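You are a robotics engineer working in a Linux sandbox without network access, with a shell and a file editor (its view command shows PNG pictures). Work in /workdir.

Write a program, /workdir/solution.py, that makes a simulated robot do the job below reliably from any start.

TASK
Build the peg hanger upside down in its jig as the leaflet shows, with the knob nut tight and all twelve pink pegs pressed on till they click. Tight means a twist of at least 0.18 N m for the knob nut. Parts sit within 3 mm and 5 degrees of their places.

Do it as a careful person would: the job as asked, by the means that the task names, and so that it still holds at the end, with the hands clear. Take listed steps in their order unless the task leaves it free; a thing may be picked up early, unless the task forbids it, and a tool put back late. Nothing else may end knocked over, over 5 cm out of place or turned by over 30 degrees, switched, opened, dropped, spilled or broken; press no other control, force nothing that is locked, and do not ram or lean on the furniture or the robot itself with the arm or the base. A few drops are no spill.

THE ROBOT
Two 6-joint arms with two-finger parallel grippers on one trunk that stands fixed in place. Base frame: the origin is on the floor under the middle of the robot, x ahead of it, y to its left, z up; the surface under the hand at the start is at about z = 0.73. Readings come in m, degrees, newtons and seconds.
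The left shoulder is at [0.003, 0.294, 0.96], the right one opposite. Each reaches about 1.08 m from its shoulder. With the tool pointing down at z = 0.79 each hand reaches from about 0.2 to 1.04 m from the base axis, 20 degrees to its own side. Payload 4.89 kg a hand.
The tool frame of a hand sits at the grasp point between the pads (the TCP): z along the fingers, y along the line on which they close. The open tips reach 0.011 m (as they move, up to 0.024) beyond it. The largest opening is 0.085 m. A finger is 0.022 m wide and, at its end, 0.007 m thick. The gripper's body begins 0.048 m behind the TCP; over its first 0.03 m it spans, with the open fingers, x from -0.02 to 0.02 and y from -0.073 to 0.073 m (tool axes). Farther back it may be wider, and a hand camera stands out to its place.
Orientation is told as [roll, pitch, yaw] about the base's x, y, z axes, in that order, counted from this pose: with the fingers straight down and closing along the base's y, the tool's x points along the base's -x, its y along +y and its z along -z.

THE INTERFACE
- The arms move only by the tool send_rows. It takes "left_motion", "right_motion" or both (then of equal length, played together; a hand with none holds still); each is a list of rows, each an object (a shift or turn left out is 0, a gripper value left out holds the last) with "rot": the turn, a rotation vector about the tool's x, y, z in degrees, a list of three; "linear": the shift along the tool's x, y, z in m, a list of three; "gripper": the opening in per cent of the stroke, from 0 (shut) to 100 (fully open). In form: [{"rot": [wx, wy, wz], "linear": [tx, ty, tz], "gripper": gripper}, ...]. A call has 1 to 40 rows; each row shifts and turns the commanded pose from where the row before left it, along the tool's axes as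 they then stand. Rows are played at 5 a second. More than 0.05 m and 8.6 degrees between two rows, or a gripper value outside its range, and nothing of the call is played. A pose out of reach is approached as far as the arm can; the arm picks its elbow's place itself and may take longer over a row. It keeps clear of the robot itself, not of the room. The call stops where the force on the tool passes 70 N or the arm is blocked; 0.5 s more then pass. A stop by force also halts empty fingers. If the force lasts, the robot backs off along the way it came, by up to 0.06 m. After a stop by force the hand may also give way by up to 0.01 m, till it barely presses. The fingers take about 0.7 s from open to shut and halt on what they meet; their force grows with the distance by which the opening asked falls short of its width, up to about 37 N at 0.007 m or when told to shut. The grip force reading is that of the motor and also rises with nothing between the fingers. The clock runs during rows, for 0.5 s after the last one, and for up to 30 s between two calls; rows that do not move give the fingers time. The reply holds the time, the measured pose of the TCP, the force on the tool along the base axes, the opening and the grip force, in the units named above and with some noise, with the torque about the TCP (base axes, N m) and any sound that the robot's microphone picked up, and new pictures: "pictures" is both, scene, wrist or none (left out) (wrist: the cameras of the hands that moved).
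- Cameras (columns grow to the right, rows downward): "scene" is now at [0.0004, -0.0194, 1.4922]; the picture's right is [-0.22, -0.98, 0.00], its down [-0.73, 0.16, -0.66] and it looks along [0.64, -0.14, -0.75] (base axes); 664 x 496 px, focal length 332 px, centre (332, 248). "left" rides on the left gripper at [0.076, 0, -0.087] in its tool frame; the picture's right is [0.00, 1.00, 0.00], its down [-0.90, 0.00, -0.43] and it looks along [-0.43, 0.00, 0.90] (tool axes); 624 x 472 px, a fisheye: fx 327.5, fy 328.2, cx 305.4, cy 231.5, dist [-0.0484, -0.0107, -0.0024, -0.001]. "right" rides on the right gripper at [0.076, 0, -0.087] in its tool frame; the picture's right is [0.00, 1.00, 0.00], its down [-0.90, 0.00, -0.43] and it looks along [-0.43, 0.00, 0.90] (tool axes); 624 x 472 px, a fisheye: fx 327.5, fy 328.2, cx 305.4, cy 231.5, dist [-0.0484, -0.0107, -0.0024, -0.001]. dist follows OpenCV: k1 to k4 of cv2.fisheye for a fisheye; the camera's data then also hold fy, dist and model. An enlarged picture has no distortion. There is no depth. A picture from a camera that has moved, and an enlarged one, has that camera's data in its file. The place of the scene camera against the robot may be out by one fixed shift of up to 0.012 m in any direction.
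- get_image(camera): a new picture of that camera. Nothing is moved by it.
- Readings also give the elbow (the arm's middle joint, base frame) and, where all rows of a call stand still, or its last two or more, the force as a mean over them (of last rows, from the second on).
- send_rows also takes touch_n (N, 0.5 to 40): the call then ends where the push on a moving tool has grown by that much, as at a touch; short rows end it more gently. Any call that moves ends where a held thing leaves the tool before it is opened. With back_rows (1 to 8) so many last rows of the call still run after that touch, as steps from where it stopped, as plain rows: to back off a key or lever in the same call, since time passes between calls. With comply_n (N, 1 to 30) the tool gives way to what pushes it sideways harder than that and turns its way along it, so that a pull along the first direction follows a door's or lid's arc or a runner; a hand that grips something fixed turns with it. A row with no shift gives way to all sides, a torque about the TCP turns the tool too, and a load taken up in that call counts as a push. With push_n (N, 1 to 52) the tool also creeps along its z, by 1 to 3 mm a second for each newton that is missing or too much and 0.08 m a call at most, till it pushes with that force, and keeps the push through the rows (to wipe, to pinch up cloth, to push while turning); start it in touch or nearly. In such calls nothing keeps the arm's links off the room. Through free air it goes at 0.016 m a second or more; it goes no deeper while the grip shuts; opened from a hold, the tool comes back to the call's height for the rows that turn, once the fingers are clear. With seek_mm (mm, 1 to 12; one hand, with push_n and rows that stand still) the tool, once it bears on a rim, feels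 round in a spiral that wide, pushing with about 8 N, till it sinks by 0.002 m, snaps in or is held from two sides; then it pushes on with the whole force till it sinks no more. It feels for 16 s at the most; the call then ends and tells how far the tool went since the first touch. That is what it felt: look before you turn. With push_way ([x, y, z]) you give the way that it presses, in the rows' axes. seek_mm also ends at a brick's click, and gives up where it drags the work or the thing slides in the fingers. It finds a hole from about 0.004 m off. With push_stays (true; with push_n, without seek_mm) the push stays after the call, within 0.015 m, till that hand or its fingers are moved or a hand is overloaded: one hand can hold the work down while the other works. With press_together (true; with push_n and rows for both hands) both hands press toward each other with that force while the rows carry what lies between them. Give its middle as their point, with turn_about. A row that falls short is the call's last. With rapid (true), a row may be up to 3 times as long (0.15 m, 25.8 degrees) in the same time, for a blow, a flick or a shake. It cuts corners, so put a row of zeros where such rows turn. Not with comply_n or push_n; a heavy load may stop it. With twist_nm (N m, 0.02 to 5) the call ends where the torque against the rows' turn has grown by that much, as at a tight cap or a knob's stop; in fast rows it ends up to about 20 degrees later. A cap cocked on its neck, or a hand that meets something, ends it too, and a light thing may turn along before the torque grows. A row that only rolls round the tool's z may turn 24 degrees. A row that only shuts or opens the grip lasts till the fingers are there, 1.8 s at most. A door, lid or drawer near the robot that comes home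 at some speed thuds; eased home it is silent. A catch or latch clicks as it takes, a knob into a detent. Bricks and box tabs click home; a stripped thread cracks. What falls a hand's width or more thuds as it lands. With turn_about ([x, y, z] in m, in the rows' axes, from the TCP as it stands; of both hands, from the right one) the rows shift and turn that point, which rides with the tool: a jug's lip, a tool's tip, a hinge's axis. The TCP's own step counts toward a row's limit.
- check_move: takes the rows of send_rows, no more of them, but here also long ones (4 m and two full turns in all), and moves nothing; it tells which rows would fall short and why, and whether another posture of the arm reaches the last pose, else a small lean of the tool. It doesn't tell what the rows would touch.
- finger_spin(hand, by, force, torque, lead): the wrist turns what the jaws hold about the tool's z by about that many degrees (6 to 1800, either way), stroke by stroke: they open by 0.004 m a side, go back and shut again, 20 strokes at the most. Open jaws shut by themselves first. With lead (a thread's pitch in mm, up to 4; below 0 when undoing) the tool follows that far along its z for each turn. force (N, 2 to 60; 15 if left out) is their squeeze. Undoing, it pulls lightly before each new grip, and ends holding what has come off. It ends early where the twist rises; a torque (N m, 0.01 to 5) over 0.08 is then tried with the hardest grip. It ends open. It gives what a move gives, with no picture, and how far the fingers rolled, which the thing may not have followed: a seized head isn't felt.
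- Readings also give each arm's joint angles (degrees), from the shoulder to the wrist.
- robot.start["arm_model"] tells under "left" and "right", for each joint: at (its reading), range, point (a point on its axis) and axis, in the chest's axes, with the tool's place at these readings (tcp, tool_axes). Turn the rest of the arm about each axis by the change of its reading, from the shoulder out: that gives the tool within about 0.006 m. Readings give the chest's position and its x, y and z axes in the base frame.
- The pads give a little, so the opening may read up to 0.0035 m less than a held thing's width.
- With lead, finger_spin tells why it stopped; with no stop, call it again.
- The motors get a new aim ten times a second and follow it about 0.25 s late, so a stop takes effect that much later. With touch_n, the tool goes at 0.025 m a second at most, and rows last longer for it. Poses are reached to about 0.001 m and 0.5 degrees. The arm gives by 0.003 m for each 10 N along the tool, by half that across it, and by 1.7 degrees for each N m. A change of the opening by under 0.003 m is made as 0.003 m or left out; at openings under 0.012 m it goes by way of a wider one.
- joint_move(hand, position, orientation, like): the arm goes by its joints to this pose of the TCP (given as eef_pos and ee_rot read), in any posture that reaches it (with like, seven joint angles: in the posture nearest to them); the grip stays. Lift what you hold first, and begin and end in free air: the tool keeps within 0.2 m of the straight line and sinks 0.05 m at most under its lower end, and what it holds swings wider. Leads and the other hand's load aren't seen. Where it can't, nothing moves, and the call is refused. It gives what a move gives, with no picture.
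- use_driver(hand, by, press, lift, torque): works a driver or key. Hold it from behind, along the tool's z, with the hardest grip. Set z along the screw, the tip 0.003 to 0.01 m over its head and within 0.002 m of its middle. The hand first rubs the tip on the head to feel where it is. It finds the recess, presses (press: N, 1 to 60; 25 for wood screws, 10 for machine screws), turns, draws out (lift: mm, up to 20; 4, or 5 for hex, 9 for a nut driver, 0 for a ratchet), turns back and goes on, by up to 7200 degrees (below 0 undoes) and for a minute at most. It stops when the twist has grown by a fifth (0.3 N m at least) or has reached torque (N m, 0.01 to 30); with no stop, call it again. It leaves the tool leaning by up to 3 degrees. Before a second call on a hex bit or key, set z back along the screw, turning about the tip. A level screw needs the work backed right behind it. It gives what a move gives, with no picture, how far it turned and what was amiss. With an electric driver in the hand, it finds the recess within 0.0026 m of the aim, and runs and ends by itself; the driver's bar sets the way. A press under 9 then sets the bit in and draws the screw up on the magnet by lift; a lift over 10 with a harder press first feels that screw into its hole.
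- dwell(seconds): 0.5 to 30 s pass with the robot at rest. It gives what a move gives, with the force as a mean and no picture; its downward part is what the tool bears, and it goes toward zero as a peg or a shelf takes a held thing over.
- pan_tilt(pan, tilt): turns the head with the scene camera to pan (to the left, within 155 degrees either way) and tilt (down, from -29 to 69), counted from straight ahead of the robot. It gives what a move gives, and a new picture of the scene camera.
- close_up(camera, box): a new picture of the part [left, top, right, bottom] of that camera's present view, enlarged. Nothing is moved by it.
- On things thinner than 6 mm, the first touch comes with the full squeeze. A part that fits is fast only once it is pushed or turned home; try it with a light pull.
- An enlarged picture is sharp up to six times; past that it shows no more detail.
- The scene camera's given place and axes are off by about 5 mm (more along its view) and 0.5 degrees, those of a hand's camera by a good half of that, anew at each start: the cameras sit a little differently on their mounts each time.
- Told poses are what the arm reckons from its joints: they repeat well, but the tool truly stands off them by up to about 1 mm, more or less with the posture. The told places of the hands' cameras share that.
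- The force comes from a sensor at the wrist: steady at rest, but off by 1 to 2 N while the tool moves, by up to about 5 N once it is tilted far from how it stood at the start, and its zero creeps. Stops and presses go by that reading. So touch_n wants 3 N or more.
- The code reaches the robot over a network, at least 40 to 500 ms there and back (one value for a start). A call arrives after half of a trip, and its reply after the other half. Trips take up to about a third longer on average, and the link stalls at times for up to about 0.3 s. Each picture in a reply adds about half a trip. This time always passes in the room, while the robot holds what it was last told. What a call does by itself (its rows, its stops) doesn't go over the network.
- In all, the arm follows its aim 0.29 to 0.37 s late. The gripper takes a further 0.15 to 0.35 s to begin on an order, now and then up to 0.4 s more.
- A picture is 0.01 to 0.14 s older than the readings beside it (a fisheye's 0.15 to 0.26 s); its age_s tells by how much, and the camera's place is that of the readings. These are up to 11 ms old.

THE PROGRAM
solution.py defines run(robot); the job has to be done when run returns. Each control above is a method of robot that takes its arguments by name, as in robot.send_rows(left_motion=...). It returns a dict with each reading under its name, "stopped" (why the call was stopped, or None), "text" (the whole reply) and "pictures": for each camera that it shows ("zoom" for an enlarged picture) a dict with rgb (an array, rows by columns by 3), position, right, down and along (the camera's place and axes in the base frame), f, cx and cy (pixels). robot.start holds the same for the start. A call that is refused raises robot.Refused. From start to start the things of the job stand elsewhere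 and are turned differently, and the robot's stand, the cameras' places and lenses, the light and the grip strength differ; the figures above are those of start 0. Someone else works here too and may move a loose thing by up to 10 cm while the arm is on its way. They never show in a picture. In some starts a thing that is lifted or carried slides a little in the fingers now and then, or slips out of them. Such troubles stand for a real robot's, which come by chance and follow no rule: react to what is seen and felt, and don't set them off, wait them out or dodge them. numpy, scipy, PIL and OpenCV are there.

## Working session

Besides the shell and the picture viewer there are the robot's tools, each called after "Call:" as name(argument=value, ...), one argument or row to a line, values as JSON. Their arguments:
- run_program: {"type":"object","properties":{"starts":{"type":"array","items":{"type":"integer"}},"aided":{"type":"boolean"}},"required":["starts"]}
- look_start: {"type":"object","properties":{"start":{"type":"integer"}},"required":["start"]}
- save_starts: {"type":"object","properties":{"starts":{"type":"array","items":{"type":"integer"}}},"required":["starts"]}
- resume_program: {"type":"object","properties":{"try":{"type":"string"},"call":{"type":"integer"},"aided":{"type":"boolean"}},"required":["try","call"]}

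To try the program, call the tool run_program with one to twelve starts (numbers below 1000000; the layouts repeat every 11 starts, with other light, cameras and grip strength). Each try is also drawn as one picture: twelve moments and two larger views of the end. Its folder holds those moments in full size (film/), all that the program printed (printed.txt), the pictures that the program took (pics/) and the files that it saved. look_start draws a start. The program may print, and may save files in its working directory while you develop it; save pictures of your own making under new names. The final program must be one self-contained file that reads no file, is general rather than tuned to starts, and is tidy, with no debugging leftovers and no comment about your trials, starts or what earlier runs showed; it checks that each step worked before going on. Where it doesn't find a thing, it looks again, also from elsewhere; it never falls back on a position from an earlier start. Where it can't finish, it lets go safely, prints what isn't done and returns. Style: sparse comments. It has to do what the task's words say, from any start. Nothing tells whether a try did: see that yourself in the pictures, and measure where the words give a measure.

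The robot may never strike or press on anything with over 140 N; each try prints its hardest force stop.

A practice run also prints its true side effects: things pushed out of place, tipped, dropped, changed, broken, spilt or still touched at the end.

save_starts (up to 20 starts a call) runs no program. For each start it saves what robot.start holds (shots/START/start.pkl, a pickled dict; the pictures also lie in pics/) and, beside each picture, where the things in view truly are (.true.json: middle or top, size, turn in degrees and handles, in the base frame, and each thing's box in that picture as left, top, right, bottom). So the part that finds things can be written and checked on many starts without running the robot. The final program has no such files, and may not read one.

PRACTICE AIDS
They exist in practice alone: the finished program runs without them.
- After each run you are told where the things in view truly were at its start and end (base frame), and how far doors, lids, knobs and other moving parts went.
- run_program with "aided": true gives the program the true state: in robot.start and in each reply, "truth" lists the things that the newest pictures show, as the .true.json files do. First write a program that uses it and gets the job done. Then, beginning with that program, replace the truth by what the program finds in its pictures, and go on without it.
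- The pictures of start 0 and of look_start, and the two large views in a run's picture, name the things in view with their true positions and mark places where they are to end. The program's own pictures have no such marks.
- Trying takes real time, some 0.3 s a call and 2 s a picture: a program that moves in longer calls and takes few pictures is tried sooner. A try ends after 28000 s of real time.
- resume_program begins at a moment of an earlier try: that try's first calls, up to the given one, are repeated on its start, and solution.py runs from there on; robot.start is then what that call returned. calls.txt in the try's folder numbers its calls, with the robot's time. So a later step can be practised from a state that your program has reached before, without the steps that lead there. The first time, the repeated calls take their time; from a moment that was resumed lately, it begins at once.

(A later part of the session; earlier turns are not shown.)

```bash
cd /workdir && cat src/e_bench.py src/b_shapes.py
```

```text
# The bench: what stands where, and how the hands get about on it

FLAT, FREE = (15, 15, 0.6, 0.3, 0.3, 20), (20, 20, 10, 10, 10, 25)
SURE, SIGHT = 0.55, 0.27
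# How a camera goes round a place: its distance to the side, its height, and the angle between its views.
HIGH, CLOSE, LOW = (0.1, 0.33, 110), (0.1, 0.19, 75), (0.2, 0.15, 35)


class Seat(Thing):
    """A part's place on the hanger. Once it is filled, its pose is that of the part as seen."""

    def __init__(self, kind, base, offset):
        super().__init__(kind, base.pose @ offset)
        self.base, self.offset, self.filled = base, offset, False

    @property
    def target(self):
        return self.base.pose @ self.offset

    def accepts(self, pose):
        off, middle = inv(self.target) @ pose, self.shape.centre
        angle = norm(rotvec(off)) if self.shape.period > 60 else tilt(off)
        return norm(apply(off, middle) - middle) < 2.5 * MM and angle < 3.5

    def note(self, pose):
        self.pose = upright((*pose[:2, 3], self.target[2, 3]), bearing(pose[:, 0]))


class Bench:
    def __init__(self, robot):
        self.robot = robot
        self.left, self.right = self.hands = [Hand(robot, 'left'), Hand(robot, 'right')]
        self.jig, self.bounds, self.rack, self.loose, self.seats, self.spots = [], [], [], [], [], []
        self.hub = self.frame = self.leaflet = self.busy = self.last_place = None
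        self.end = self.front = np.inf

    def things(self, but=None):
        parts = self.loose + [seat for seat in self.seats if seat.filled]
        return self.jig + self.bounds + self.rack + [part for part in parts if part is not but]

    def lay_out(self, hub):
        self.hub = Thing(HUB, hub)
        self.frame = upright(hub[:3, 3] - JIG_HEIGHT * Z, wrap(bearing(hub[:, 0]) - 30, 60))
        self.jig = [Thing(DISC, hub), Thing(FITTINGS, hub), Thing(LEGS, self.frame),
                    *(Thing(GUIDES, hub @ turn(Z, angle)) for angle in range(0, 360, 60))]
        self.bounds = [Thing(TOP, self.frame), Thing(NEIGHBOUR, self.frame),
                       Thing(WALL, self.frame @ shift(0, -min(self.end, 0.75), 0)),
                       Thing(EASEL, shift(hub[:3, 3]) @ self.leaflet)]

    def screens(self, but=None):
        return [thing for thing in self.things(but)
                if thing.shape is not FITTINGS and thing not in self.bounds + self.rack]

    def from_hub(self, place):
        return (place - self.hub.pose[:3, 3]) * (1, 1, 0)

    def hands_for(self, place):
        return self.hands if self.from_hub(place)[1] > 0 else self.hands[::-1]

    def parking(self, side):
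        return tool_pose((0.42, 0.4 * side, self.frame[2, 3] + 0.4))

    def reaches(self, hand, pose):
        *_, joints, able = hand.posture(pose)
        apart = norm(joints[:, :2] - self.parking(-hand.side)[:2, 3]).min() > 0.14
        return able and apart and not collides(joints, self.bounds, JOINT_ROOM)

    def clear(self, hand, poses, points, things, margin):
        return all(self.reaches(hand, pose) and not collides(apply(pose, points), things, margin) for pose in poses)

    def find_way(self, hand, goal, opening=None):
        """The corners of a way up, across at the lowest height that is clear, and down to the goal."""
        points = np.vstack([gripper(hand.width).skin, hand.load.skin if hand.load else gripper(opening or 0).skin])
        start, things = hand.aim, self.things()
        low, high = sorted((start[2, 3], goal[2, 3]))
        heights = np.r_[np.arange(high, high + 0.26, 0.012), np.arange(high, low, -0.03)]
        places = self.hub.centre, self.hub.centre + 0.2 * hand.side * Y
        detours = [[], *([tool_pose(place, yaw)] for place in places for yaw in (0, 90, -90))]
        for margin, detour, height in product((10 * MM, 2 * MM), detours, heights):
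            corners = [raised(pose, max(height - pose[2, 3], 0)) for pose in (start, *detour, goal)]
            legs = hand.route(corners, 0.015)
            if self.clear(hand, legs[::-4] + legs, points, things, margin):
                return [*corners, goal]

    def travel(self, hand, goal, opening=None):
        if self.busy not in (hand, None):
            self.park(self.busy)
        self.busy, way = hand, self.find_way(hand, goal, opening)
        if not way:
            raise Setback(f'the {hand.name} hand has no clear way')
        return hand.move(*way, opening=opening, rest=2)

    def park(self, hand):
        self.busy = hand
        self.travel(hand, self.parking(hand.side))
        self.busy = None

    def aim_camera(self, hand, eye, target, yaw=None):
        """Brings the hand's camera to the eye, or as near as it can, with the target in view."""
        wanted = lean_and_yaw(hand.aim)[1] if yaw is None else yaw
        options = []
        for pull, extra in product((0, 0.04, 0.08, 0.14), range(-180, 180, 30)):
            place = eye - pull * unit(self.from_hub(eye)) + pull * Z / 2
            lean = swing((tool_pose(place, wanted + extra) @ turn(Y, -10))[:3, 2], target - place)
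            lean = unit(lean) * max(norm(lean) - 8, 0)
            pose = tool_pose(place, wanted + extra, lean) @ shift(-hand.mount[:3, 3])
            options.append((norm(lean) + 0.3 * abs(extra) + 600 * pull, pose))
        for _, pose in sorted(options, key=lambda option: option[0]):
            if self.clear(hand, [pose], gripper(hand.width).skin, self.things(), 20 * MM) and self.find_way(hand, pose):
                return self.travel(hand, pose)
        return False

    def circle(self, place, stance):
        """Yields the nearer hand each time that its camera has come to another side of the place."""
        (distance, height, spread), hand = stance, self.hands_for(place)[0]
        for angle in bearing(self.from_hub(place)) + np.array([-spread, 0, spread]):
            eye = place + distance * heading(angle) + height * Z
            if self.aim_camera(hand, eye, place, -90 * hand.side if stance is HIGH else None):
                yield hand

    def find_jig(self):
        reply, level = self.robot.start, 0.73 + JIG_HEIGHT
        for pan, head_tilt in ((None, None), (0, 55), (-35, 50), (35, 50), (0, 35)):
            if pan is not None:
                reply = self.robot.pan_tilt(pan=pan, tilt=head_tilt)
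            wide = View(reply['pictures']['scene'])
            for place in jig_places(wide, level):
                view = close_up(self.robot, 'scene', wide, place[None], 0.12)
                guesses = [upright(place, yaw) for yaw in (0, 15, 30, 45)]
                score, hub = best_fit(HUB, guesses, [view], FLAT, 14 * MM)
                guess = leaflet_place(wide, shift(place - JIG_HEIGHT * Z))
                likeness, leaflet = best_fit(LEAFLET, [guess], [wide], (15, 15, 0.1, 0.01, 0.3, 20), 14 * MM,
                                             [Thing(DISC, hub), self.left.body, self.right.body], pivot=0 * Z)
                if score > SURE and likeness > 0.6 * SURE:
                    self.leaflet = upright(leaflet[:3, 3] - hub[:3, 3], bearing(leaflet[:, 0]))
                    self.lay_out(hub)
                    self.end = min(bench_end(wide, self.frame), bench_end(View(self.right.lens), self.frame))
                    return self.lay_out(hub)
        raise Stuck('the jig was not found')

    def sight_hub(self, hand, hub, yaws=(0,), margin=15 * MM):
        view = hand.zoom(apply(hub, HUB.corners), margin)
        guesses = [hub @ turn(Z, yaw) for yaw in yaws]
        score, seen = best_fit(HUB, guesses, [view], (25, 25, 12, 1, 1, 20), margin)
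        if score < SURE:
            raise Setback('the hub was not recognised')
        return seen

    def calibrate(self, hand):
        """Finds the hub by sight and touch, and with it how the camera sits on the hand."""
        place = self.hub.pose[:3, 3]
        self.travel(hand, tool_pose(place + 0.2 * Z), opening=0)
        seen = self.sight_hub(hand, self.hub.pose, (0, 20, -20), 40 * MM)
        sightings = [(hand.pose, inv(hand.pose @ hand.mount) @ seen)]
        hub = upright(seen[:3, 3], bearing(seen[:, 0]))
        board = tool_pose(apply(hub, 0.095 * heading(-30)))
        hand.move(raised(board, tip_reach(0) + 0.03))
        if hand.move(board, step=0.003, touch_n=5):
            raise Setback('the jig was not felt')
        hub[2, 3] = hand.pose[2, 3] - tip_reach(0)
        hand.move(raised(hand.aim, 0.06), opening=0.085)
        for offset, yaw in (((0.03, 0.06, 0.09), 0), ((0.03, -0.06, 0.09), 0),
                            (0.08 * Z, 115 * hand.side), (0.08 * Z, -115 * hand.side)):
            hand.move(tool_pose(hub[:3, 3] + offset, yaw), rest=2)
            sightings.append((hand.pose, inv(hand.pose @ hand.mount) @ self.sight_hub(hand, hub)))
        mount, hub, error = solve_mount(hand.mount, hub, sightings)
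        if error > 0.6 * MM:
            raise Setback('the views of the hub disagree')
        hand.mount = mount
        return hub

    def level_of(self, view, pixels):
        """Where a patch of pixels lies: on the jig if it covers that, else on the bench."""
        points = view.on_level(pixels, self.hub.pose[2, 3] + 0.008)
        if norm(self.from_hub(points.mean(0))) > JIG_RADIUS:
            points = view.on_level(pixels, self.frame[2, 3] + 0.008)
        return points

    def within_reach(self, place):
        x, y, z = apply(inv(self.frame), place)
        return abs(x) < 0.36 and -self.end < y < WORK_REACH and 0 < z < JIG_HEIGHT + 0.06

    def stock(self, kind):
        return [part for part in self.loose if part.shape is kind]

    def missing(self, kind):
        return sum(seat.shape is kind and not seat.filled for seat in self.seats) - len(self.stock(kind))

    def witnesses(self, part, views):
        screens = self.screens(part)
        return [view for view in views if view.shows(part.skin, screens).mean() > 0.35
                and norm((view.eye - part.centre)[:2]) < SIGHT + 0.05]

    def admit(self, kind, pose, views):
        part = Thing(kind, pose)
        core = (part.skin + 2 * part.centre) / 3
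        if (self.missing(kind) > 0 and self.within_reach(part.centre) and len(self.witnesses(part, views)) > 1
                and not collides(core, self.screens() + self.bounds[-1:], 0)):
            self.loose.append(part)

    def find_standing(self, views, spot):
        span = np.arange(-0.22, 0.22, 2 * MM)
        for foot in standing_pegs(views, grid(span, span, 0) + (*spot[:2], self.frame[2, 3]), self.jig[:1]):
            guesses = [upright(foot + 6 * MM * Z, yaw) for yaw in (90, 45, 0, -45)]
            score, pose = best_fit(PEG, guesses, views, (5, 5, 6, 0.03, 0.03, 20), 5 * MM, self.screens())
            if score > 0.7 * SURE:
                self.admit(PEG, pose, views)

    def find_lying(self, views, kind, spot):
        found = []
        for view in views:
            known = [thing for thing in self.things() + [self.hub] if thing.shape.colour == kind.colour]
            for pixels in blobs(view, kind.colour, known):
                points = self.level_of(view, pixels)
                place = points.mean(0) - 0.008 * Z
                spread, axes = np.linalg.eigh(np.cov(points[:, :2].T))
                fresh = all(score < 0.8 or norm(apply(pose, kind.centre) - points.mean(0)) > 0.01
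                            for score, pose in found)
                if (fresh and self.within_reach(points.mean(0)) and norm((place - spot)[:2]) < SIGHT
                        and 0.22 < np.sqrt(spread[1]) / kind.radius < 0.8):
                    along = np.append(axes[:, 1], 0)
                    unseen = kind.radius - np.ptp(points @ along) / 2
                    guesses = [pose for slide in ((0, unseen, -unseen) if unseen > 8 * MM else (0,))
                               for pose in ways_to_lie(kind, place + slide * along, bearing(along))]
                    found.append(self.likeliest(kind, guesses, views, 14 * MM))
        for score, pose in sorted(found, key=lambda pair: -pair[0]):
            if score > SURE:
                self.admit(kind, pose, views)

    def likeliest(self, kind, guesses, views, reach, but=None):
        """The best of the guesses; one that stands upright has the benefit of the doubt."""
        screens = self.screens(but)
        score, pose = best_fit(kind, guesses, views, FREE, reach, screens)
        standing = [guess for guess in guesses if tilt(guess) < 1]
        level = best_fit(kind, standing, views, FLAT, reach, screens) if standing else (0, pose)
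        return level if level[0] > score - 0.04 else (score, pose)

    def survey(self, spot, stance=HIGH):
        """Looks at a stretch of the bench and brings the list of loose parts up to date."""
        views = [hand.look() for hand in self.circle(spot, stance)]
        for part in list(self.loose):
            near = self.witnesses(part, views)
            if near and max(agreement(part.shape, part.pose, [view], self.screens(part)) for view in near) < 0.8 * SURE:
                self.loose.remove(part)
        if self.missing(PEG) > 0:
            self.find_standing(views, spot)
        for kind in (ARM, COVER, NUT, PEG):
            if views and self.missing(kind) > 0:
                self.find_lying(views, kind, spot)

    def search(self, kind):
        """Looks all round the jig, from above and then from low down, till a part of that kind turns up."""
        for (stance, distance), angle in product(((HIGH, 0.25), (LOW, 0.13), (CLOSE, 0.28)),
                                                 (45, 90, 140, 180, -140, -90, -45)):
            self.survey(apply(self.frame, distance * heading(angle) * (0.75, 1, 0)), stance)
            if self.stock(kind):
                return self.stock(kind)
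        raise Stuck(f'no {kind.name} was found')

    def take_stock(self):
        """Notes the rack under the standing pegs, and the other parts' places as room to put things down."""
        top = self.frame[2, 3]
        feet = np.array([part.pose[:3, 3] for part in self.loose if part.shape is PEG and tilt(part.pose) < 5
                         and part.pose[2, 3] > top + 5 * MM])
        if len(feet) > 2:
            feet[:, 2] = np.median(feet[:, 2])
            board = [foot / MM + corner for foot in apply(inv(self.frame), feet)
                     for corner in product((-20, 20), (-20, 20), (-20, 0))]
            self.rack = [Thing(Shape(Solid(board)), self.frame), *(Thing(STUD, shift(foot)) for foot in feet)]
        self.spots = [np.array([*part.centre[:2], top]) for part in self.loose if part.shape is not PEG]
        self.front = min(thing.skin[:, 0].min() for thing in self.loose + self.jig)


# Shapes are given in millimetres.

class Solid:
    """The convex hull of some points."""

    def __init__(self, points):
        self.hull = ConvexHull(np.asarray(points, float) * MM)
        self.corners = self.hull.points[self.hull.vertices]
        self.planes = np.unique(self.hull.equations.round(7), axis=0)
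        self.low, self.high = self.corners.min(0), self.corners.max(0)

    def heights(self, points):
        return points @ self.planes[:, :3].T + self.planes[:, 3]

    def touches(self, points, margin):
        near = points[((points > self.low - margin) & (points < self.high + margin)).all(1)]
        return bool((self.heights(near) < margin).all(1).any())

    def hides(self, points, eye, margin, start=0.0):
        here, there = self.heights(points) - margin, self.heights(eye) - margin
        crossing = here / (here - there + 1e-15)
        enter = np.where(there < here, crossing, start).max(1, initial=start)
        return (enter < np.where(there >= here, crossing, 1).min(1, initial=1)) & (there > 0).any()

    def skin(self, spacing):
        points = [self.corners]
        for a, b, c in self.hull.points[self.hull.simplices]:
            count = int(1.5 * max(norm(a - b), norm(b - c), norm(c - a)) / spacing) + 1
            i, j = np.triu_indices(count + 1)
            points.append(a + (np.outer(j - i, b - a) + np.outer(i, c - a)) / count)
        points = np.vstack(points)
        return points[np.unique(np.round(points / spacing), axis=0, return_index=True)[1]]

    def edges(self):
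        """Samples of the edges: point, direction and the normals of the two faces."""
        normals = self.hull.equations[:, :3]
        for i, neighbours in enumerate(self.hull.neighbors):
            for j in neighbours[(neighbours > i) & (normals[neighbours] @ normals[i] < 0.9999)]:
                a, b = self.hull.points[np.intersect1d(self.hull.simplices[i], self.hull.simplices[j])]
                count = max(1, round(norm(b - a) / (1.5 * MM)))
                for s in (np.arange(count) + 0.5) / count:
                    yield a + s * (b - a), unit(b - a), normals[i], normals[j]


def lathe(*profile, x=0, y=0, sides=24):
    return Solid([heading(360 * k / sides) * radius + (x, y, z) for radius, z in profile for k in range(sides)])


def loft(*profile):
    return Solid([corner for x, y, z in profile for corner in product((-x, x), (-y, y), [z])])


def box(xs, ys, zs):
    return Solid(list(product(xs, ys, zs)))


def rim(radius, x, z, normal):
    return [((heading(a) * radius + (x, 0, z)) * MM, heading(a + 90), normal, normal) for a in range(0, 360, 12)]


class Shape:
    def __init__(self, *solids, rims=(), colour=None):
        self.solids, self.rims, self.colour = solids, rims, colour
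        self.corners = np.vstack([solid.corners for solid in solids])
        self.centre = (self.corners.min(0) + self.corners.max(0)) / 2
        self.radius = norm(self.corners - self.centre).max()

    @cached_property
    def skin(self):
        return np.vstack([solid.skin(np.clip(norm(solid.high - solid.low) / 9, 5 * MM, 10 * MM))
                          for solid in self.solids])

    @cached_property
    def edges(self):
        return np.array([edge for solid in self.solids for edge in solid.edges()] + list(self.rims)).swapaxes(0, 1)

    def seen_edges(self, eye):
        """Points of the edges seen from the eye, their outward normals, and which lie on the outline."""
        points, along, first, second = self.edges
        facing = [((eye - points) * normal).sum(1) > 0 for normal in (first, second)]
        flatness = (first * second).sum(1)
        outline = facing[0] != facing[1]
        seen = np.flatnonzero(outline | (facing[0] & ((flatness < 0.6) | (flatness == 1))))
        for solid in self.solids:
            seen = seen[~solid.hides(points[seen], eye, -0.05 * MM)]
            outline[seen] &= ~solid.hides(points[seen], eye, -0.05 * MM, start=-1)
        normals = unit(np.cross(along[seen], eye - points[seen]))
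        normals *= np.where((normals * (first + second)[seen]).sum(1) < 0, -1, 1)[:, None]
        return points[seen], normals, outline[seen]


class Kind(Shape):
    """A kind of part. Its origin is the middle of its underside.

    holds: grip points, each with the closing direction, the width and a cost
    depth: how far the finger tips reach past a grip point
    rests: turns that lay it on its other sides
    topples: turns from which it falls upright
    period: the turn about z after which it looks the same
    entry: how far it slides onto its pin
    ledge: the height that the finger tips stay above
    """

    def __init__(self, name, *solids, holds, depth, rests, period, entry, topples=(), ledge=1.3, **looks):
        super().__init__(*solids, **looks)
        self.name, self.period = name, period
        self.depth, self.entry, self.ledge = depth * MM, entry * MM, ledge * MM
        self.holds = [(np.multiply(point, MM), way, width * MM, cost) for point, way, width, cost in holds]
        self.rests, self.topples = [np.eye(4), *map(turn, rests)], list(map(turn, topples))


ARM = Kind('arm', loft((63.8, 6.8, 0), (65, 8, 1.2), (65, 8, 10.8), (63.8, 6.8, 12)),
           *(lathe((2.5, 12), (2.5, 16.5), (1.5, 18), x=x, sides=12) for x in (3, 53)),
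           rims=rim(3.4, -57, 12, Z) + rim(3.4, -57, 0, -Z), colour='blue',
           holds=[((x, 0, 5), Y, 16, abs(x) / 2) for x in (0, -18, 18, -36, 36, -54, 54)]
           + [((x, y, 6), Z, 12, abs(x) / 2) for x in (-15, 22, -40) for y in (-6, 6)]
           + [((-15, 0, 6), unit(Y + side * Z), 18, 40) for side in (1, -1)],
           depth=4, rests=[90 * X, -90 * X, 132 * X, -132 * X], topples=[40 * X, -40 * X], period=360, entry=11)
COVER = Kind('cover', lathe((46, 0), (46, 3.5), sides=72), lathe((16, 3.5), (16, 17), sides=36),
             rims=rim(4.5, 0, 17, Z) + rim(4.5, 0, 0, -Z), colour='white',
             holds=[(10 * Z, heading(way), 31, 0) for way in range(0, 180, 15)],
             depth=5, rests=[180 * X], period=0, entry=29, ledge=5.5)
NUT = Kind('knob nut', lathe((16.8, 4), (16.8, 16), sides=6), lathe((12, 0), (12, 4)),
           rims=rim(4.2, 0, 16, Z) + rim(4.2, 0, 0, -Z), colour='blue',
           holds=[(z * Z, heading(way), 33.5, z) for way in range(0, 180, 30) for z in (7, 12)],
           depth=5, rests=[90 * X, 90 * Y, 180 * X], period=60, entry=4.5)
PEG = Kind('peg', loft((8, 6, 9.5), (8, 6, 28), (7.6, 6, 36), (6.3, 6, 48), (5, 6, 55), (2.9, 6, 62)),
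           lathe((7, 0), (7, 7), (4.5, 11)), colour='pink',
           rims=rim(2.8, 0, 0, -Z) + [(np.array([0, y, 62]) * MM, Y, Z, Z) for y in range(-4, 5)],
           holds=[(36 * Z, Y, 12, 0), (48 * Z, Y, 12, 10), (24 * Z, X, 16, 25), (34 * Z, X, 16, 30)],
           depth=18, rests=[90 * X, 90 * Y], period=180, entry=6)
HUB = Shape(Solid([heading(a) * 48.5 + z * Z for a in range(30, 360, 60) for z in (0, -0.05)]), colour='white')

JIG_HEIGHT, JIG_RADIUS, WORK_REACH = 0.08, 0.156, 0.43
DISC = Shape(lathe((156, -11), (156, 0), sides=48))
FITTINGS = Shape(lathe((44, 0), (44, 7), (31, 11), sides=12), lathe((4, 0), (4, 41), sides=8))
GUIDES = Shape(box((108, 120), (8.5, 14), (0, 10)), box((108, 120), (-14, -8.5), (0, 10)))
LEGS = Shape(*(lathe((12, 0), (12, 70), x=x, y=y, sides=8) for x, y, _ in (128 * heading(a) for a in (60, 180, 300))))
STUD = Shape(lathe((2.5, 0), (2.5, 6), sides=8))
TOP = Shape(box((-300, 700), (-1500, 1500), (-100, 0)))
WALL = Shape(box((-1000, 700), (-200, 0), (-100, 1500)))
NEIGHBOUR = Shape(Solid([(x, y, z) for y, z in ((410, 0), (480, 110), (900, 110), (900, 0)) for x in (-300, 500)]))
LEAFLET = Shape(Solid([(x, y, z) for x, z in ((0, 4), (143, 273), (144, 273), (1, 4)) for y in (-210, 210)]),
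                colour='white')
EASEL = Shape(Solid([(x, y, z) for x, z in ((-8, 0), (125, 282), (200, 282), (200, 0)) for y in (-218, 218)]))


def tip_reach(opening):
    return np.sqrt(0.0575 ** 2 - (opening / 2 - 0.0055) ** 2) - 0.033


def gripper(opening):
    return gripper_shape(round(opening / MM))


@lru_cache(None)
def gripper_shape(millimetres):
    half, tip = millimetres / 2, tip_reach(millimetres * MM) / MM
    pad = [(x, y, z) for x, z in ((8.5, 0), (11, -2.5), (11, -37.5)) for y in (0, 7.5)]
    back = [(7.5, 7, -5), (7.5, 13, -6), (14, 31, -49), (14, 27, -56), (14, 2, -50), (11, 1, -38)]
    links = [(20, half + 3, tip - 42), (20, half + 13, tip - 42), (14, half + 31, tip - 50),
             (14, 63 + half / 5, -62 - half / 2), (20, 38, -90), (20, 8, -78)]
    finger = [np.add(pad, (0, half, tip)), np.add(back, (0, half, tip)), np.array(links)]
    return Shape(*(Solid(np.vstack([piece * (1, side, 1), piece * (-1, side, 1)]))
                   for piece in finger for side in (1, -1)),
                 loft((16, 14, -48), (21, 42, -80), (21, 42, -100)), lathe((39, -87), (42, -200), sides=12),
                 Solid([(x, y, z) for x, z in ((60, -94), (90, -80), (104, -108), (30, -145), (30, -115))
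                        for y in (-22, 22)]),
                 box((-57, -28), (-21, 21), (-125, -73)))


class Thing:
    def __init__(self, shape, pose):
        self.shape, self.pose = shape, pose

    @property
    def centre(self):
        return apply(self.pose, self.shape.centre)

    @property
    def skin(self):
        return apply(self.pose, self.shape.skin)

    def local(self, points):
        return (points - self.pose[:3, 3]) @ self.pose[:3, :3]

    def touches(self, points, margin):
        local = self.local(points)
        return any(solid.touches(local, margin) for solid in self.shape.solids)


def collides(points, things, margin):
    low, high = points.min(0), points.max(0)
    return any(norm(np.clip(thing.centre, low, high) - thing.centre) < thing.shape.radius + margin
               and thing.touches(points, margin) for thing in things)


def hidden(points, eye, things, margin=0.7 * MM):
    result, rays = np.zeros(len(points), bool), unit(points - eye)
    for thing in things:
        near = norm(np.cross(rays, thing.centre - eye)) < thing.shape.radius + margin
        for solid in thing.shape.solids if near.any() else ():
            result[near] |= solid.hides(thing.local(points[near]), thing.local(eye), margin, start=0.015)
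    return result
```

```bash
cd /workdir && cat dev/z_dev.py dev/x_drop.py dev/rs.sh dev/build.sh dev/lg.py; ls runs | tail -20
```

```text
# ---- development only ----
import pickle, time, io, traceback, functools, builtins
np.set_printoptions(precision=2, suppress=True, linewidth=200)
_LOG = open('log.txt', 'w', buffering=1)
_S = dict(n=0, depth=0, t=0.0, views=0, robot=None, truth=None)
_STD = ('time', 'left_eef', 'left_ee_rot', 'left_contact', 'left_torque', 'left_width', 'left_gripper', 'left_joint', 'left_elbow', 'right_eef', 'right_ee_rot', 'right_contact', 'right_torque', 'right_width', 'right_gripper', 'right_joint', 'right_elbow', 'chest', 'head pan', 'left joints allow', 'right joints allow', 'left_mean', 'right_mean', 'stops so far')
def _log(*a): builtins.print('  ' * _S['depth'] + ' '.join(str(x) for x in a), file=_LOG)
def print(*a):
    builtins.print('[%d %.0fs]' % (_S['n'], _S['t']), *a); _log('PRINT', *a)
def _show(T): return '%s%s' % (np.round(T[:3, 3] * 1000, 1), np.round(Rotation.from_matrix(T[:3, :3]).as_euler('xyz', degrees=True), 1))
def _fmt(x):
    if isinstance(x, np.ndarray):
        return _show(x) if x.shape == (4, 4) else str(np.round(x * 1000, 1)) if x.shape == (3,) else 'arr%s' % (x.shape,)
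    if isinstance(x, Hand): return x.name
    if isinstance(x, Shape): return getattr(x, 'name', 'shape')
    if isinstance(x, Thing): return '<%s %s>' % (_fmt(x.shape), _show(x.pose))
    if isinstance(x, View): return 'v%d' % getattr(x, 'id', -1)
    if isinstance(x, Grasp): return 'Grasp(%s %s tool %s lean %.0f open %s aside %s -> %s %s)' % (x.hand.name, _fmt(x.part), _show(x.pose @ DOWN), lean_of(x.pose), x.opening, _fmt((x.exit[-1] - x.pose)[:3, 3]) if x.exit else None, 'seat' if x.seat else 'spot', _fmt(x.target))
    if isinstance(x, (list, tuple)): return '[%s]' % ', '.join(_fmt(y) for y in x) if len(x) <= 3 else '[%d]' % len(x)
    if isinstance(x, float): return '%.4g' % x
    return str(x)
class _Logged:
    def __init__(s, robot): s.r = robot; s.start = robot.start; s.Refused = robot.Refused
    def __getattr__(s, name):
        def f(**k):
            r = getattr(s.r, name)(**k); _S['n'] += 1
            if r.get('truth') and r.get('pictures'): _S['truth'] = r['truth']
            if 'left_eef_pos' in r:
                _S['t'] = r['time']
                h = k.get('hand', 'left' if 'left_motion' in k else 'right')
                _log('#%d' % _S['n'], h[0], len(k.get(h + '_motion', [])) or name, {a: (np.round(b, 2).tolist() if a == 'push_way' else b) for a, b in k.items() if 'motion' not in a} or '', 't', r['time'], r[h + '_eef_pos'], r[h + '_ee_rot'], 'F', r.get(h + '_mean force', r[h + '_contact_force']), 'T', r[h + '_torque'], 'w', r[h + '_width'], r[h + '_gripper_force'], 'STOP' if r['stopped'] else '', [l for l in r['text'].split('\n') if not l.startswith(_STD)] or '', {a: r[a] for a in r if a in ('heard', 'fingers rolled')} or '')
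            else: _log('#%d' % _S['n'], name, k if name != 'check_move' else r['text'])
            return r
        return f
_SHAPES = {k: v for k, v in globals().items() if isinstance(v, Shape)}
class _P(pickle.Pickler):
    def persistent_id(s, o):
        if isinstance(o, _Logged): return 'robot'
        if isinstance(o, np.ndarray) and o.dtype == np.uint8 and o.ndim == 3: return o.shape
        if isinstance(o, Shape):
            for k, v in _SHAPES.items():
                if v is o: return k
        if isinstance(o, type) and globals().get(o.__name__) is o and o.__module__ == Shape.__module__: return 'class ' + o.__name__
class _U(pickle.Unpickler):
    def persistent_load(s, k): return np.zeros(k, np.uint8) if isinstance(k, tuple) else _S['robot'] if k == 'robot' else globals()[k.replace('class ', '')]
def _dump(o, name):
    with open(name, 'wb') as f: _P(f).dump(o)
_vinit = View.__init__
def _view(s, picture, pose=None, blockers=()):
    _vinit(s, picture, pose, blockers)
    job = _S.get('job')
    if pose is not None and job and any(picture is h.lens for h in job.hands): return
    s.id = _S['n']
    d = {k: v for k, v in picture.items() if k != 'rgb'}
    cv2.imwrite('v%03d.png' % s.id, picture['rgb'][..., ::-1], [cv2.IMWRITE_PNG_COMPRESSION, 1])
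    hands = [h for h in (job.hands if job else []) if blockers and np.allclose(h.pose, blockers[0].pose)]
    _dump(dict(picture=d, pose=s.pose, tool=hands[0].pose if hands else None, width=hands[0].width if hands else None, truth=_S['truth']), 'v%03d.pkl' % s.id)
View.__init__ = _view
def _true(kind, pose):
    c = apply(pose, kind.centre)
    near = [t for t in _S['truth'] or [] if kind.name in t['name'] and norm(c - t['centre']) < 0.02]
    return ''.join(' TRUE err %s tilt %s/%.1f' % (np.round((c - t['centre']) * 1000, 1), t['tilt'], tilt(pose)) for t in near)
def _trace(owner, name, quiet=False):
    f = owner[name] if isinstance(owner, dict) else getattr(owner, name)
    @functools.wraps(f)
    def g(*a, **k):
        shown = a if isinstance(owner, dict) else a[1:]
        head = '%s(%s)' % (name, ', '.join(_fmt(x) for x in shown[:3]))
        if name in _CHECKPOINTS: _dump(a[0], 'job%03d.pkl' % _S['n'])
        if not quiet: _log(head)
        if name == 'inspect_load': before = a[1].load.pose
        _S['depth'] += 1; t0 = time.process_time()
        try: r = f(*a, **k)
        except Exception as e:
            _S['depth'] -= 1; _log('!', name, repr(e)); raise
        _S['depth'] -= 1
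        if quiet or r is not None: _log(head if quiet else name, '=>', _fmt(r), '(%.1fs)' % (time.process_time() - t0))
        if name in ('survey', 'prepare'):
            for p in a[0].loose: _log('   loose', _fmt(p))
        if name == 'inspect_load': _log('   load', _fmt(a[1].load), 'moved', _show(inv(before) @ a[1].load.pose), _true(a[1].load.shape, a[1].pose @ a[1].load.pose))
        if name == 'examine' and r is not None: _log('   off', _show(inv(a[2].target) @ r), _true(a[2].shape, r))
        return r
    if isinstance(owner, dict): owner[name] = g
    else: setattr(owner, name, g)
_CHECKPOINTS = ('fit_part', 'tighten', 'recover', 'audit', 'finish')
_SKIP = 'confirm parking things lay_out screens from_hub hands_for reaches clear level_of within_reach missing grasps find_exit placings moves seat_targets spot_targets build likeliest admit circle find_way witnesses stock hemmed_in touches drags on_bench'.split()
for _c in (Bench, Job):
    for _n, _f in list(vars(_c).items()):
        if callable(_f) and not _n.startswith('_') and _n not in _SKIP: _trace(_c, _n, _n in ('plan',))
for _n in ('best_fit', 'solve_mount', 'bench_end'): _trace(globals(), _n, True)
_jinit = Bench.__init__
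def _job(s, robot): _jinit(s, robot); _S['job'] = s
Bench.__init__ = _job
_run = run
def run(robot):
    _S['robot'] = _Logged(robot)
    try: _main(_S['robot'])
    except Exception: traceback.print_exc(file=_LOG); builtins.print(traceback.format_exc())
    print('end, cpu %.0f' % time.process_time())
def _resume(path, n):
    job = _S['job'] = _U(open(path, 'rb')).load(); _S['n'] = n
    return job
def _main(robot): _run(robot)
def _go_on(path, n, recover=False, upto=9):
    job = _resume('/workdir/runs/%s/job%03d.pkl' % (path, n), n); S = job.seats
    try:
        for k, (seats, earlier) in enumerate(((S[:6], ()), (S[6:7], ()), (S[7:8], ()), (S[8:14], ()), (S[14:], S[8:14]))):
            if k > upto: break
            if k == 3 and not job.tight:
                S[7].offset = shift(0, 0, 0.029); persist(job.tighten, S[7])
            if all(s.filled for s in seats): continue
            if recover: job.recover(seats); recover = False
            job.fill(seats, earlier)
    except (Stuck, Setback) as e: print('NOT FINISHED', e)
    job.stand_clear()
_follow = Hand.follow
_seize = Job.seize
_D = dict(rng=None, rows=None, p=dict(arm=0.3, cover=0.5, peg=0.3), last=False, most=16)
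def _seize2(self, grasp):
    _seize(self, grasp)
    if _D['rng'] is None: _D['rng'] = np.random.default_rng(int(abs(self.left.lens['f']) * 1000) + _D.get('seed', 0))
    doomed = grasp.seat is not None and not _D['last'] and _D['rng'].random() < _D['p'].get(grasp.part.shape.name, 0.6)
    _D['rows'] = int(_D['rng'].integers(1, _D['most'])) if doomed else None
    if grasp.seat is not None: _D['last'] = doomed
def _follow2(self, poses, opening=None, **options):
    if options: _D['rows'] = None
    if self.load and _D['rows'] is not None:
        if _D['rows'] >= len(poses): _D['rows'] -= len(poses)
        else:
            k, _D['rows'] = _D['rows'], None
            batch = poses[:k + 2]
            steps = [inv(a) @ b for a, b in zip([self.aim] + batch, batch)]
            rows = [{'linear': step[:3, 3].tolist(), 'rot': rotvec(step).tolist()} for step in steps]
            rows[k]['gripper'] = 100 * (self.width + 0.012) / 0.085
            kind, self.load, self.aim = self.load.shape, None, batch[-1]
            self.send(rows); self.grip(0)
            raise Setback(f'INJECTED drop of {kind.name} at {np.round(self.pose[:3, 3] * 1000)}')
    return _follow(self, poses, opening, **options)
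Job.seize, Hand.follow = _seize2, _follow2
#!/bin/bash
# rs.sh RUN CALL "args" "python for _D"
cd /workdir; (cat dev/x_drop.py; echo "${4:-_D['last'] = True; _D['p'] = {k: 0 for k in ('arm', 'cover', 'peg', 'knob nut')\}}"; echo "def _main(robot): _go_on('$1', $2, $3)") > /tmp/x.py; dev/build.sh /tmp/x.py
#!/bin/bash
cd /workdir; cat src/[a-y]_*.py dev/z_dev.py $1 > solution.py; python3 -c "import ast;ast.parse(open('/workdir/solution.py').read())"
import sys,re,glob
# lg.py run from_call to_call [width]
d=glob.glob('/workdir/runs/%03d_start%s'%(int(sys.argv[1].split('.')[0]),(sys.argv[1]+'.*').split('.')[1]))[0];a,b=int(sys.argv[2]),int(sys.argv[3]);w=int(sys.argv[4]) if len(sys.argv)>4 else 200
n=0
for l in open(d+'/log.txt'):
    s=l.strip();m=re.match(r'#(\d+)',s)
    if m:n=int(m[1])
    if not a<=n<=b: continue
    if re.match(r'loose <peg \[[^]]* 7[34][0-9]\.[0-9 ]*\]\[ *-?0|travel|aim_camera|approach|take\(|line_up\(|insert\(|inspect_load\(|release|verify\(|seated\(|glance|sight_hub|#\d+ (close_up|get_image)|snap_on\(',s): continue
    s=re.sub(r'^(best_fit\([\w ]+), .*(\[v[^\]]*\]|\[\d\])\) =>',r'\1 \2)',s)
    s=re.sub(r'^plan\(.*\) => Grasp','plan',s)
    s=s.replace('the force on the tool changed by as much as was asked; the commanded pose is now the measured one','touch').replace('the commanded pose is now the measured one','')
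    s=re.sub(r'; what .*?"\]','"]',s);s=re.sub(r' T \[[^\]]*\]','',s) if 'spin' not in s else s
    s=re.sub(r'\(\d+\.\ds\)$','',s) if s.endswith(('(0.0s)','(0.1s)','(0.2s)')) else s
    s=re.sub(r' +',' ',s).replace('[ ','[').replace(' ]',']').replace(', ',' ')
    print(s[:w])
014_start0
015_start1
015_start2
015_start3
015_start4
015_start6
015_start7
016_start10
016_start4
016_start5
016_start6
016_start8
016_start9
017_start10
017_start11
017_start15
017_start16
017_start8
017_start9
018_start11
```

```bash
cd /workdir && dev/build.sh && cat src/c_vision.py && cat dev/lib.py
```

```text
# Seeing

TINTS = {'blue': (-1, 0, 1), 'pink': (1, -2, 1), 'white': (0, 0, 1)}


class View:
    """A picture, the pose of its camera (x right, y down, z along) and the gripper that shows in it."""

    def __init__(self, picture, pose=None, blockers=()):
        self.rgb, self.blockers = picture['rgb'], list(blockers)
        self.size = np.array(self.rgb.shape[1::-1])
        self.focal = np.array([picture['f'], picture.get('fy', picture['f'])])
        self.centre = np.array([picture['cx'], picture['cy']]) - 0.5
        self.dist = picture.get('dist')
        if pose is None:
            pose = shift(picture['position'])
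            axes = np.array([picture['right'], picture['down'], picture['along']]).T
            pose[:3, :3] = Rotation.from_matrix(axes).as_matrix()
        self.pose, self.eye = pose, pose[:3, 3]

    @cached_property
    def levels(self):
        return np.log(cv2.GaussianBlur(self.rgb.astype(np.float32), (0, 0), 0.8) + 12)

    def bend(self, theta):
        return np.polyval([*self.dist[::-1], 1.0], theta ** 2)

    def project(self, points):
        c = (points - self.eye) @ self.pose[:3, :3]
        if self.dist is None:
            scale = 1 / np.maximum(c[..., 2], 1e-3)
        else:
            r = np.maximum(norm(c[..., :2]), 1e-9)
            theta = np.minimum(np.arctan2(r, c[..., 2]), 1.4)
            scale = theta * self.bend(theta) / r
        return c[..., :2] * scale[..., None] * self.focal + self.centre

    def on_level(self, pixels, z):
        xy = (pixels - self.centre) / self.focal
        if self.dist is not None:
            theta = r = np.maximum(norm(xy), 1e-9)
            for _ in range(10):
                theta = np.minimum(r / self.bend(theta), 1.4)
            xy = xy * (np.tan(theta) / r)[..., None]
        rays = np.c_[xy, np.ones(len(xy))] @ self.pose[:3, :3].T
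        return self.eye + rays * (z - self.eye[2]) / np.minimum(rays[:, 2:], -1e-3)

    def sample(self, grid):
        """Logarithmic colours at a two-dimensional array of points."""
        return cv2.remap(self.levels, self.project(grid).astype(np.float32), None, cv2.INTER_LINEAR,
                         borderMode=cv2.BORDER_REPLICATE)

    def tolerance(self, points):
        return 0.35 * MM + 0.7 * norm(points.mean(0) - self.eye) / self.focal[0]

    def frames(self, points):
        pixels = self.project(points)
        return (((pixels > 2) & (pixels < self.size - 3)).all(-1)
                & (angle_between(points - self.eye, self.pose[:3, 2]) < 57))

    def shows(self, points, things=()):
        return self.frames(points) & ~hidden(points, self.eye, [*self.blockers, *things])


def edges_in(view, shape, pose, things):
    points, normals, outline = shape.seen_edges(apply(inv(pose), view.eye))
    points, normals = apply(pose, points), normals @ pose[:3, :3].T
    keep = view.shows(points, things)
    return points[keep], normals[keep], outline[keep]


def edge_offsets(view, points, normals, reach, tint=None):
    """How far along each normal the picture has an edge (with a tint: where that ends), and how clear it is."""
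    if not len(points):
        return np.zeros(0), np.zeros(0)
    pixel = norm(points.mean(0) - view.eye) / view.focal[0]
    reach = max(reach, 1.5 * pixel)
    steps, blur = np.linspace(-1.5, 1.5, 61), max(reach / 8, 0.5 * pixel)
    slope = ndimage.gaussian_filter1d(view.sample(points[:, None] + normals[:, None] * steps[:, None] * reach),
                                      blur / reach * 20, axis=1, order=1, mode='nearest')
    response = norm(slope) if tint is None else np.maximum(-slope @ tint, 0)
    response *= 2.5 * np.hypot(blur, 1.2 * pixel) / reach * 20
    peaks = response * (response == ndimage.maximum_filter1d(response, 3, axis=1))
    best = np.clip((np.sqrt(peaks) * np.maximum(1 - 0.6 * steps ** 2, 0)).argmax(1), 1, 59)
    before, peak, after = (response[np.arange(len(best)), best + k] for k in (-1, 0, 1))
    fraction = np.clip((after - before) / (2 * (2 * peak - before - after) + 1e-9), -0.5, 0.5)
    return (steps[best] + fraction / 20) * reach, np.clip((peak - 0.06) / 0.3, 0, 1) * (best > 1)


def fit(shape, pose, views, slack, reach, things=(), axes=np.eye(4), pivot=None):
    """Moves a shape onto its edges in the views; slack is its play in mm and degrees on those axes."""
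    basis = np.kron(np.eye(2), axes[:3, :3]) * np.r_[np.multiply(slack[:3], MM), np.radians(slack[3:])]
    total = np.zeros(6)
    stages = [(r * MM, TINTS[shape.colour]) for r in (20, 14, 10, 7, 7, 5, 4, 3, 2) if r * MM <= reach]
    for span, tint in stages + [(r * MM, None) for r in (1.5, 1.2, 0.8, 0.6)]:
        rows, offsets, weights = [], [], []
        centre = apply(pose, shape.centre if pivot is None else pivot)
        for view in views:
            points, normals, outline = edges_in(view, shape, pose, things)
            if tint:
                points, normals = points[outline], normals[outline]
            offset, weight = edge_offsets(view, points, normals, span, tint)
            rows.append(np.c_[normals, np.cross(points - centre, normals)] @ basis)
            offsets.append(offset)
            weights.append(weight)
        rows, offsets, weights = np.vstack(rows), np.concatenate(offsets), np.concatenate(weights)
        step = np.zeros(6)
        for scale in span * np.array([1, 0.5, 0.3, 0.3]):
            trust = 0.2 * weights / (scale ** 2 + (offsets - rows @ step) ** 2)
            step = np.linalg.solve((rows.T * trust) @ rows + np.eye(6), (rows.T * trust) @ offsets - total)
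        total, move = total + step, basis @ step
        pose = shift(centre + move[:3]) @ turn(np.degrees(move[3:])) @ shift(-centre) @ pose
    return pose


def edge_support(shape, pose, views, things=()):
    """The share of the shape's edges that the views bear out; the worst direction of edge counts most."""
    borne, expected = np.zeros(12), np.full(12, 1.0)
    for view in views:
        points, normals, _ = edges_in(view, shape, pose, things)
        if len(points):
            tolerance = view.tolerance(points)
            offsets, weights = edge_offsets(view, points, normals, 1.5 * tolerance)
            support = np.sqrt(weights) * np.exp(-0.5 * (offsets / tolerance) ** 2)
            directions = np.radians(bearing((normals @ view.pose[:3, :2]).T))
            shares = np.cos(directions - np.arange(12)[:, None] * np.pi / 12) ** 2
            order = np.argsort(shares @ support / (shares.sum(1) + 1))
            borne, expected = borne + shares[order] @ support, expected + shares[order].sum(1)
    return float(np.sqrt(borne[0] / expected[0] * borne.sum() / expected.sum()))


def agreement(shape, pose, views, things=()):
    """From 0 to 1: how well the views show the shape at that pose, by its edges and its colour."""
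    coloured = [0.0] * 2
    for view in views:
        points, normals, outline = edges_in(view, shape, pose, things)
        if outline.any():
            across = np.array([[-1], [1]]) * (1.5 * MM + view.tolerance(points))
            tints = view.sample(points[outline, None] + normals[outline, None] * across) @ TINTS[shape.colour]
            coloured.extend(np.clip((tints[:, 0] - tints[:, 1]) / 0.3, -1, 1))
    return float(np.sqrt(edge_support(shape, pose, views, things) * max(np.mean(coloured), 0)))


def best_fit(shape, guesses, views, slack, reach, things=(), judge=agreement, **options):
    poses = [fit(shape, guess, views, slack, reach, things, **options) for guess in guesses]
    return max(((judge(shape, pose, views, things), pose) for pose in poses), key=lambda pair: pair[0])


def grid(xs, ys, z):
    return np.stack([*np.meshgrid(xs, ys, indexing='ij'), np.full((len(xs), len(ys)), z)], -1)


def peaks(score, size, least):
    found = np.argwhere((score == ndimage.maximum_filter(score, size)) & (score > least))
    return sorted(map(tuple, found), key=lambda cell: -score[cell])


def jig_places(view, level):
    """Places of a pale hub in a round wooden board, the likeliest first."""
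    cell = 3 * MM
    points = grid(np.arange(0.1, 1.1, cell), np.arange(-0.8, 0.8, cell), level)
    levels = view.sample(points)
    radius = norm(grid(np.arange(-60, 61), np.arange(-60, 61), 0)) * cell

    def band(image, inner, outer):
        ring = (radius >= inner) & (radius < outer)
        return cv2.filter2D(image, -1, ring / ring.sum())

    pale, warm = levels[..., 2], levels[..., 0] - levels[..., 2]
    board = band(pale, 0.06, 0.14)
    mottle = np.sqrt(np.abs(band(pale ** 2, 0.06, 0.14) - board ** 2))
    score = np.minimum(band(pale, 0, 0.04) - board, 4 * (band(warm, 0.06, 0.15) - band(warm, 0.16, 0.18))) - mottle
    whole = ndimage.minimum_filter(view.frames(points), 61, mode='constant')
    return [points[at] for at in peaks(score * whole, 41, 0.1)[:3]]


def bench_end(view, bench):
    """How far to the right of the jig the bench top ends; infinite where no end is in view."""
    ys = np.arange(0.38, 0.75, 2 * MM)
    points = apply(bench, grid(np.arange(-0.15, 0.25, 5 * MM), -ys, 0))
    slope = ndimage.gaussian_filter1d(view.sample(points), 3, axis=1, order=1) * view.frames(points)[..., None]
    step = 7.5 * norm(np.median(slope, 0))
    return ys[step.argmax()] if step.max() > 0.2 else np.inf


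def leaflet_place(view, bench):
    """The pose behind the jig at which the leaflet's outline best parts pale from dark."""
    spokes = LEAFLET.edges[0][::40] - LEAFLET.centre
    poses = [bench @ upright((x, y, 0), yaw) for x, y, yaw
             in product(np.arange(0.1, 0.4, 0.015), np.arange(-0.3, 0.3, 0.015), range(-32, 33, 4))]
    inside, outside = (view.sample(np.array([apply(pose, LEAFLET.centre + scale * spokes) for pose in poses]))
                       for scale in (0.92, 1.08))
    return poses[np.clip(inside - outside, -0.6, 0.6)[..., 2].mean(1).argmax()]


def solve_mount(mount, hub, sightings):
    """The camera's mount and the hub's pose from pairs of a tool pose and the hub in the camera's frame."""
    def unpack(x):
        return mount @ shift(x[:3] * MM) @ turn(x[3:6]), hub @ upright((x[6] * MM, x[7] * MM, 0), x[8])

    def errors(x):
        camera, place = unpack(x)
        return np.ravel([(unit(apply(inv(tool @ camera) @ place, HUB.corners)) - unit(apply(seen, HUB.corners)))
                         * norm(seen[:3, 3]) / MM for tool, seen in sightings])

    result = least_squares(errors, np.zeros(9), loss='soft_l1', f_scale=0.3)
    return *unpack(result.x), np.sqrt(np.mean(result.fun ** 2)) * MM


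def colour_mask(view, colour):
    tint = view.levels @ np.float32(TINTS[colour])
    if colour == 'white':
        return tint > np.median(tint[:len(tint) * 2 // 3]) + 0.55
    return tint > {'blue': 0.15, 'pink': 0.4}[colour]


def silhouettes(view, things):
    mask = np.zeros(view.rgb.shape[:2], np.uint8)
    for thing in things:
        for solid in thing.shape.solids:
            corners = apply(thing.pose, solid.corners)
            if view.frames(corners).any():
                cv2.fillConvexPoly(mask, cv2.convexHull(view.project(corners).round().astype(np.int32)), 1)
    return cv2.dilate(mask, np.ones((5, 5), np.uint8)) > 0


def blobs(view, colour, known):
    """The pixels of each patch of that colour which the known things do not account for."""
    labels, _ = ndimage.label(colour_mask(view, colour))
    labels[silhouettes(view, known)] = 0
    sizes = np.bincount(labels.ravel())
    return [np.argwhere(labels == k)[:, ::-1] for k in np.flatnonzero(sizes > 60) if k]


def standing_pegs(views, feet, things):
    """Those of a grid of foot points over which a peg's height is pink in every view."""
    score, count = np.ones(feet.shape[:2]), 0
    for view in views:
        pink = np.mean([view.sample(feet + z * MM * Z) @ TINTS['pink'] > 0.3 for z in range(14, 63, 8)], 0)
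        shown = view.shows(feet.reshape(-1, 3) + 0.02 * Z, things).reshape(pink.shape)
        score, count = np.where(shown, np.minimum(score, pink), score), count + shown
    score = ndimage.gaussian_filter(score ** 3 * (count > 1), 2)
    return [feet[at] for at in peaks(score, 11, 0.25)]


def laid(kind, rest, place, yaw):
    """The pose of a part that lies on one of its sides, its length along the yaw, its middle over the place."""
    pose = rest @ shift(-kind.centre)
    corners = apply(pose, kind.corners)
    length, width, _ = np.ptp(corners, axis=0)
    return upright(place, yaw + 90 * (width > length)) @ raised(pose, -corners[:, 2].min())


def ways_to_lie(kind, place, yaw):
    yaws = {0: [0], 60: [0, 30, 90, 120, 180, 270]}.get(kind.period, [0, 180])
    return [laid(kind, rest, place, yaw + extra) for rest in kind.rests for extra in yaws]


import glob,pickle,sys,time,json,os
from PIL import Image
for f in sorted(glob.glob('/workdir/src/[a-y]_*.py')): exec(compile(open(f).read(),f,'exec'))
np.set_printoptions(precision=2,suppress=True,linewidth=200)
M0={}
for h,t,w in(('right',[0.033,0.383,1.045],[-0.269,0.33,-0.119]),('left',[3.709,-1.661,1.397],[0.062,0.299,-0.496])):
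    M0[h]=shift(np.array([76,0,-87])*MM+np.array(t)*MM)@turn(w)@turn(Y,-25.5)@turn(Z,90)
def old(name,hand,opening):
    d=pickle.load(open('/workdir/runs/'+name+'.pkl','rb'));d['rgb']=np.array(Image.open('/workdir/runs/'+name+'.png'))
    tool=d['pose']@inv(M0[hand]);v=View(d,d['pose'],[Thing(gripper(opening),tool)]);v.tool=tool;return v
def draw(v,items,things=(),text='',img=None,k=1):
    img=cv2.resize(v.rgb,None,fx=k,fy=k,interpolation=cv2.INTER_CUBIC) if img is None else img
    for shape,pose in items:
        p,n,o=edges_in(v,shape,pose,things)
        for q,oo in zip((v.project(p)+.5)*k-.5,o): cv2.circle(img,tuple(int(round(c*16)) for c in q),14,(0,255,0) if oo else (255,255,0),-1,cv2.LINE_AA,4)
    if text: cv2.putText(img,text,(4,18),0,.6,(255,255,255),2)
    return img
def sheet(imgs,cols=3,scale=1.0,out='/workdir/v/m.png'):
    imgs=[cv2.resize(i,None,fx=scale,fy=scale,interpolation=cv2.INTER_AREA) for i in imgs]
    h=max(i.shape[0] for i in imgs);w=max(i.shape[1] for i in imgs)
    W=np.zeros((h*((len(imgs)+cols-1)//cols),w*cols,3),np.uint8)
    for k,i in enumerate(imgs): W[k//cols*h:k//cols*h+i.shape[0],k%cols*w:k%cols*w+i.shape[1]]=i
    Image.fromarray(W).save(out)
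def show(T): return '%s %s'%(T[:3,3]*1000,Rotation.from_matrix(T[:3,:3]).as_euler('xyz',degrees=True))
_SHAPES={k:v for k,v in globals().items() if isinstance(v,Shape)}
class _U(pickle.Unpickler):
    def persistent_load(s,k): return np.zeros(k,np.uint8) if isinstance(k,tuple) else None if k=='robot' else globals()[k.replace('class ','')]
def rundir(r): r=str(r);return glob.glob('/workdir/runs/%03d_start%s'%(int(r.split('.')[0]),(r+'.*').split('.')[1]))[0]
def view(r,n):
    d=_U(open(rundir(r)+'/v%03d.pkl'%n,'rb')).load();p=dict(d['picture'],rgb=np.array(Image.open(rundir(r)+'/v%03d.png'%n)))
    v=View(p,d['pose'],[Thing(gripper(d['width']),d['tool'])] if d['tool'] is not None else []);v.tool=d['tool'];v.truth=d['truth'];v.id=n;return v
def job(r,n):
    f=[f for f in sorted(glob.glob(rundir(r)+'/job*.pkl'),key=lambda f:int(f.split('job')[-1][:-4])) if int(f.split('job')[-1][:-4])<=n][-1];return _U(open(f,'rb')).load()
def crop(v,items,H=700,m=25,things=(),text=''):
    px=np.vstack([v.project(apply(P,s.corners)) for s,P in items]);lo=np.maximum(px.min(0).astype(int)-m,0);hi=px.max(0).astype(int)+m
    k=min(H/max(hi-lo),6);im=draw(v,items,things,k=k)[int(lo[1]*k):int(hi[1]*k),int(lo[0]*k):int(hi[0]*k)].copy()
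    if text: cv2.putText(im,text,(4,18),0,.6,(255,255,255),2)
    return im
def pose(p,e):
    P=shift(np.array(p)*MM);P[:3,:3]=Rotation.from_euler('xyz',e,degrees=True).as_matrix();return P
def oldjob(r,n):
    J=job(r,n)
    if not hasattr(J,'bounds'):
        s=int(rundir(r).split('start')[1]);d=pickle.load(open(f'/workdir/shots/{s}/start.pkl','rb'));v=View(d['pictures']['scene']);j=jig_places(v,0.81)[0]
        _,L=best_fit(LEAFLET,[leaflet_place(v,shift(j-0.08*Z))],[v],(15,15,.1,.01,.3,20),14*MM,[Thing(DISC,shift(j))],pivot=0*Z)
        J.leaflet=upright(L[:3,3]-j,bearing(L[:,0]));J.lay_out(J.hub.pose);J.front=J.hub.pose[0,3]-0.2
    return J
def gs(g): return '%s w%.0f lean %.0f at %s aside %s -> %s %s'%(g.hand.name,g.width*1000,lean_of(g.pose),apply(inv(g.part.pose),apply(g.pose,tip_reach(g.width)*Z))*1000,(g.exit[1]-g.pose)[:3,3]*1000,'seat' if g.seat else 'spot',show(g.target))
KEEP_OUT=NEIGHBOUR
```

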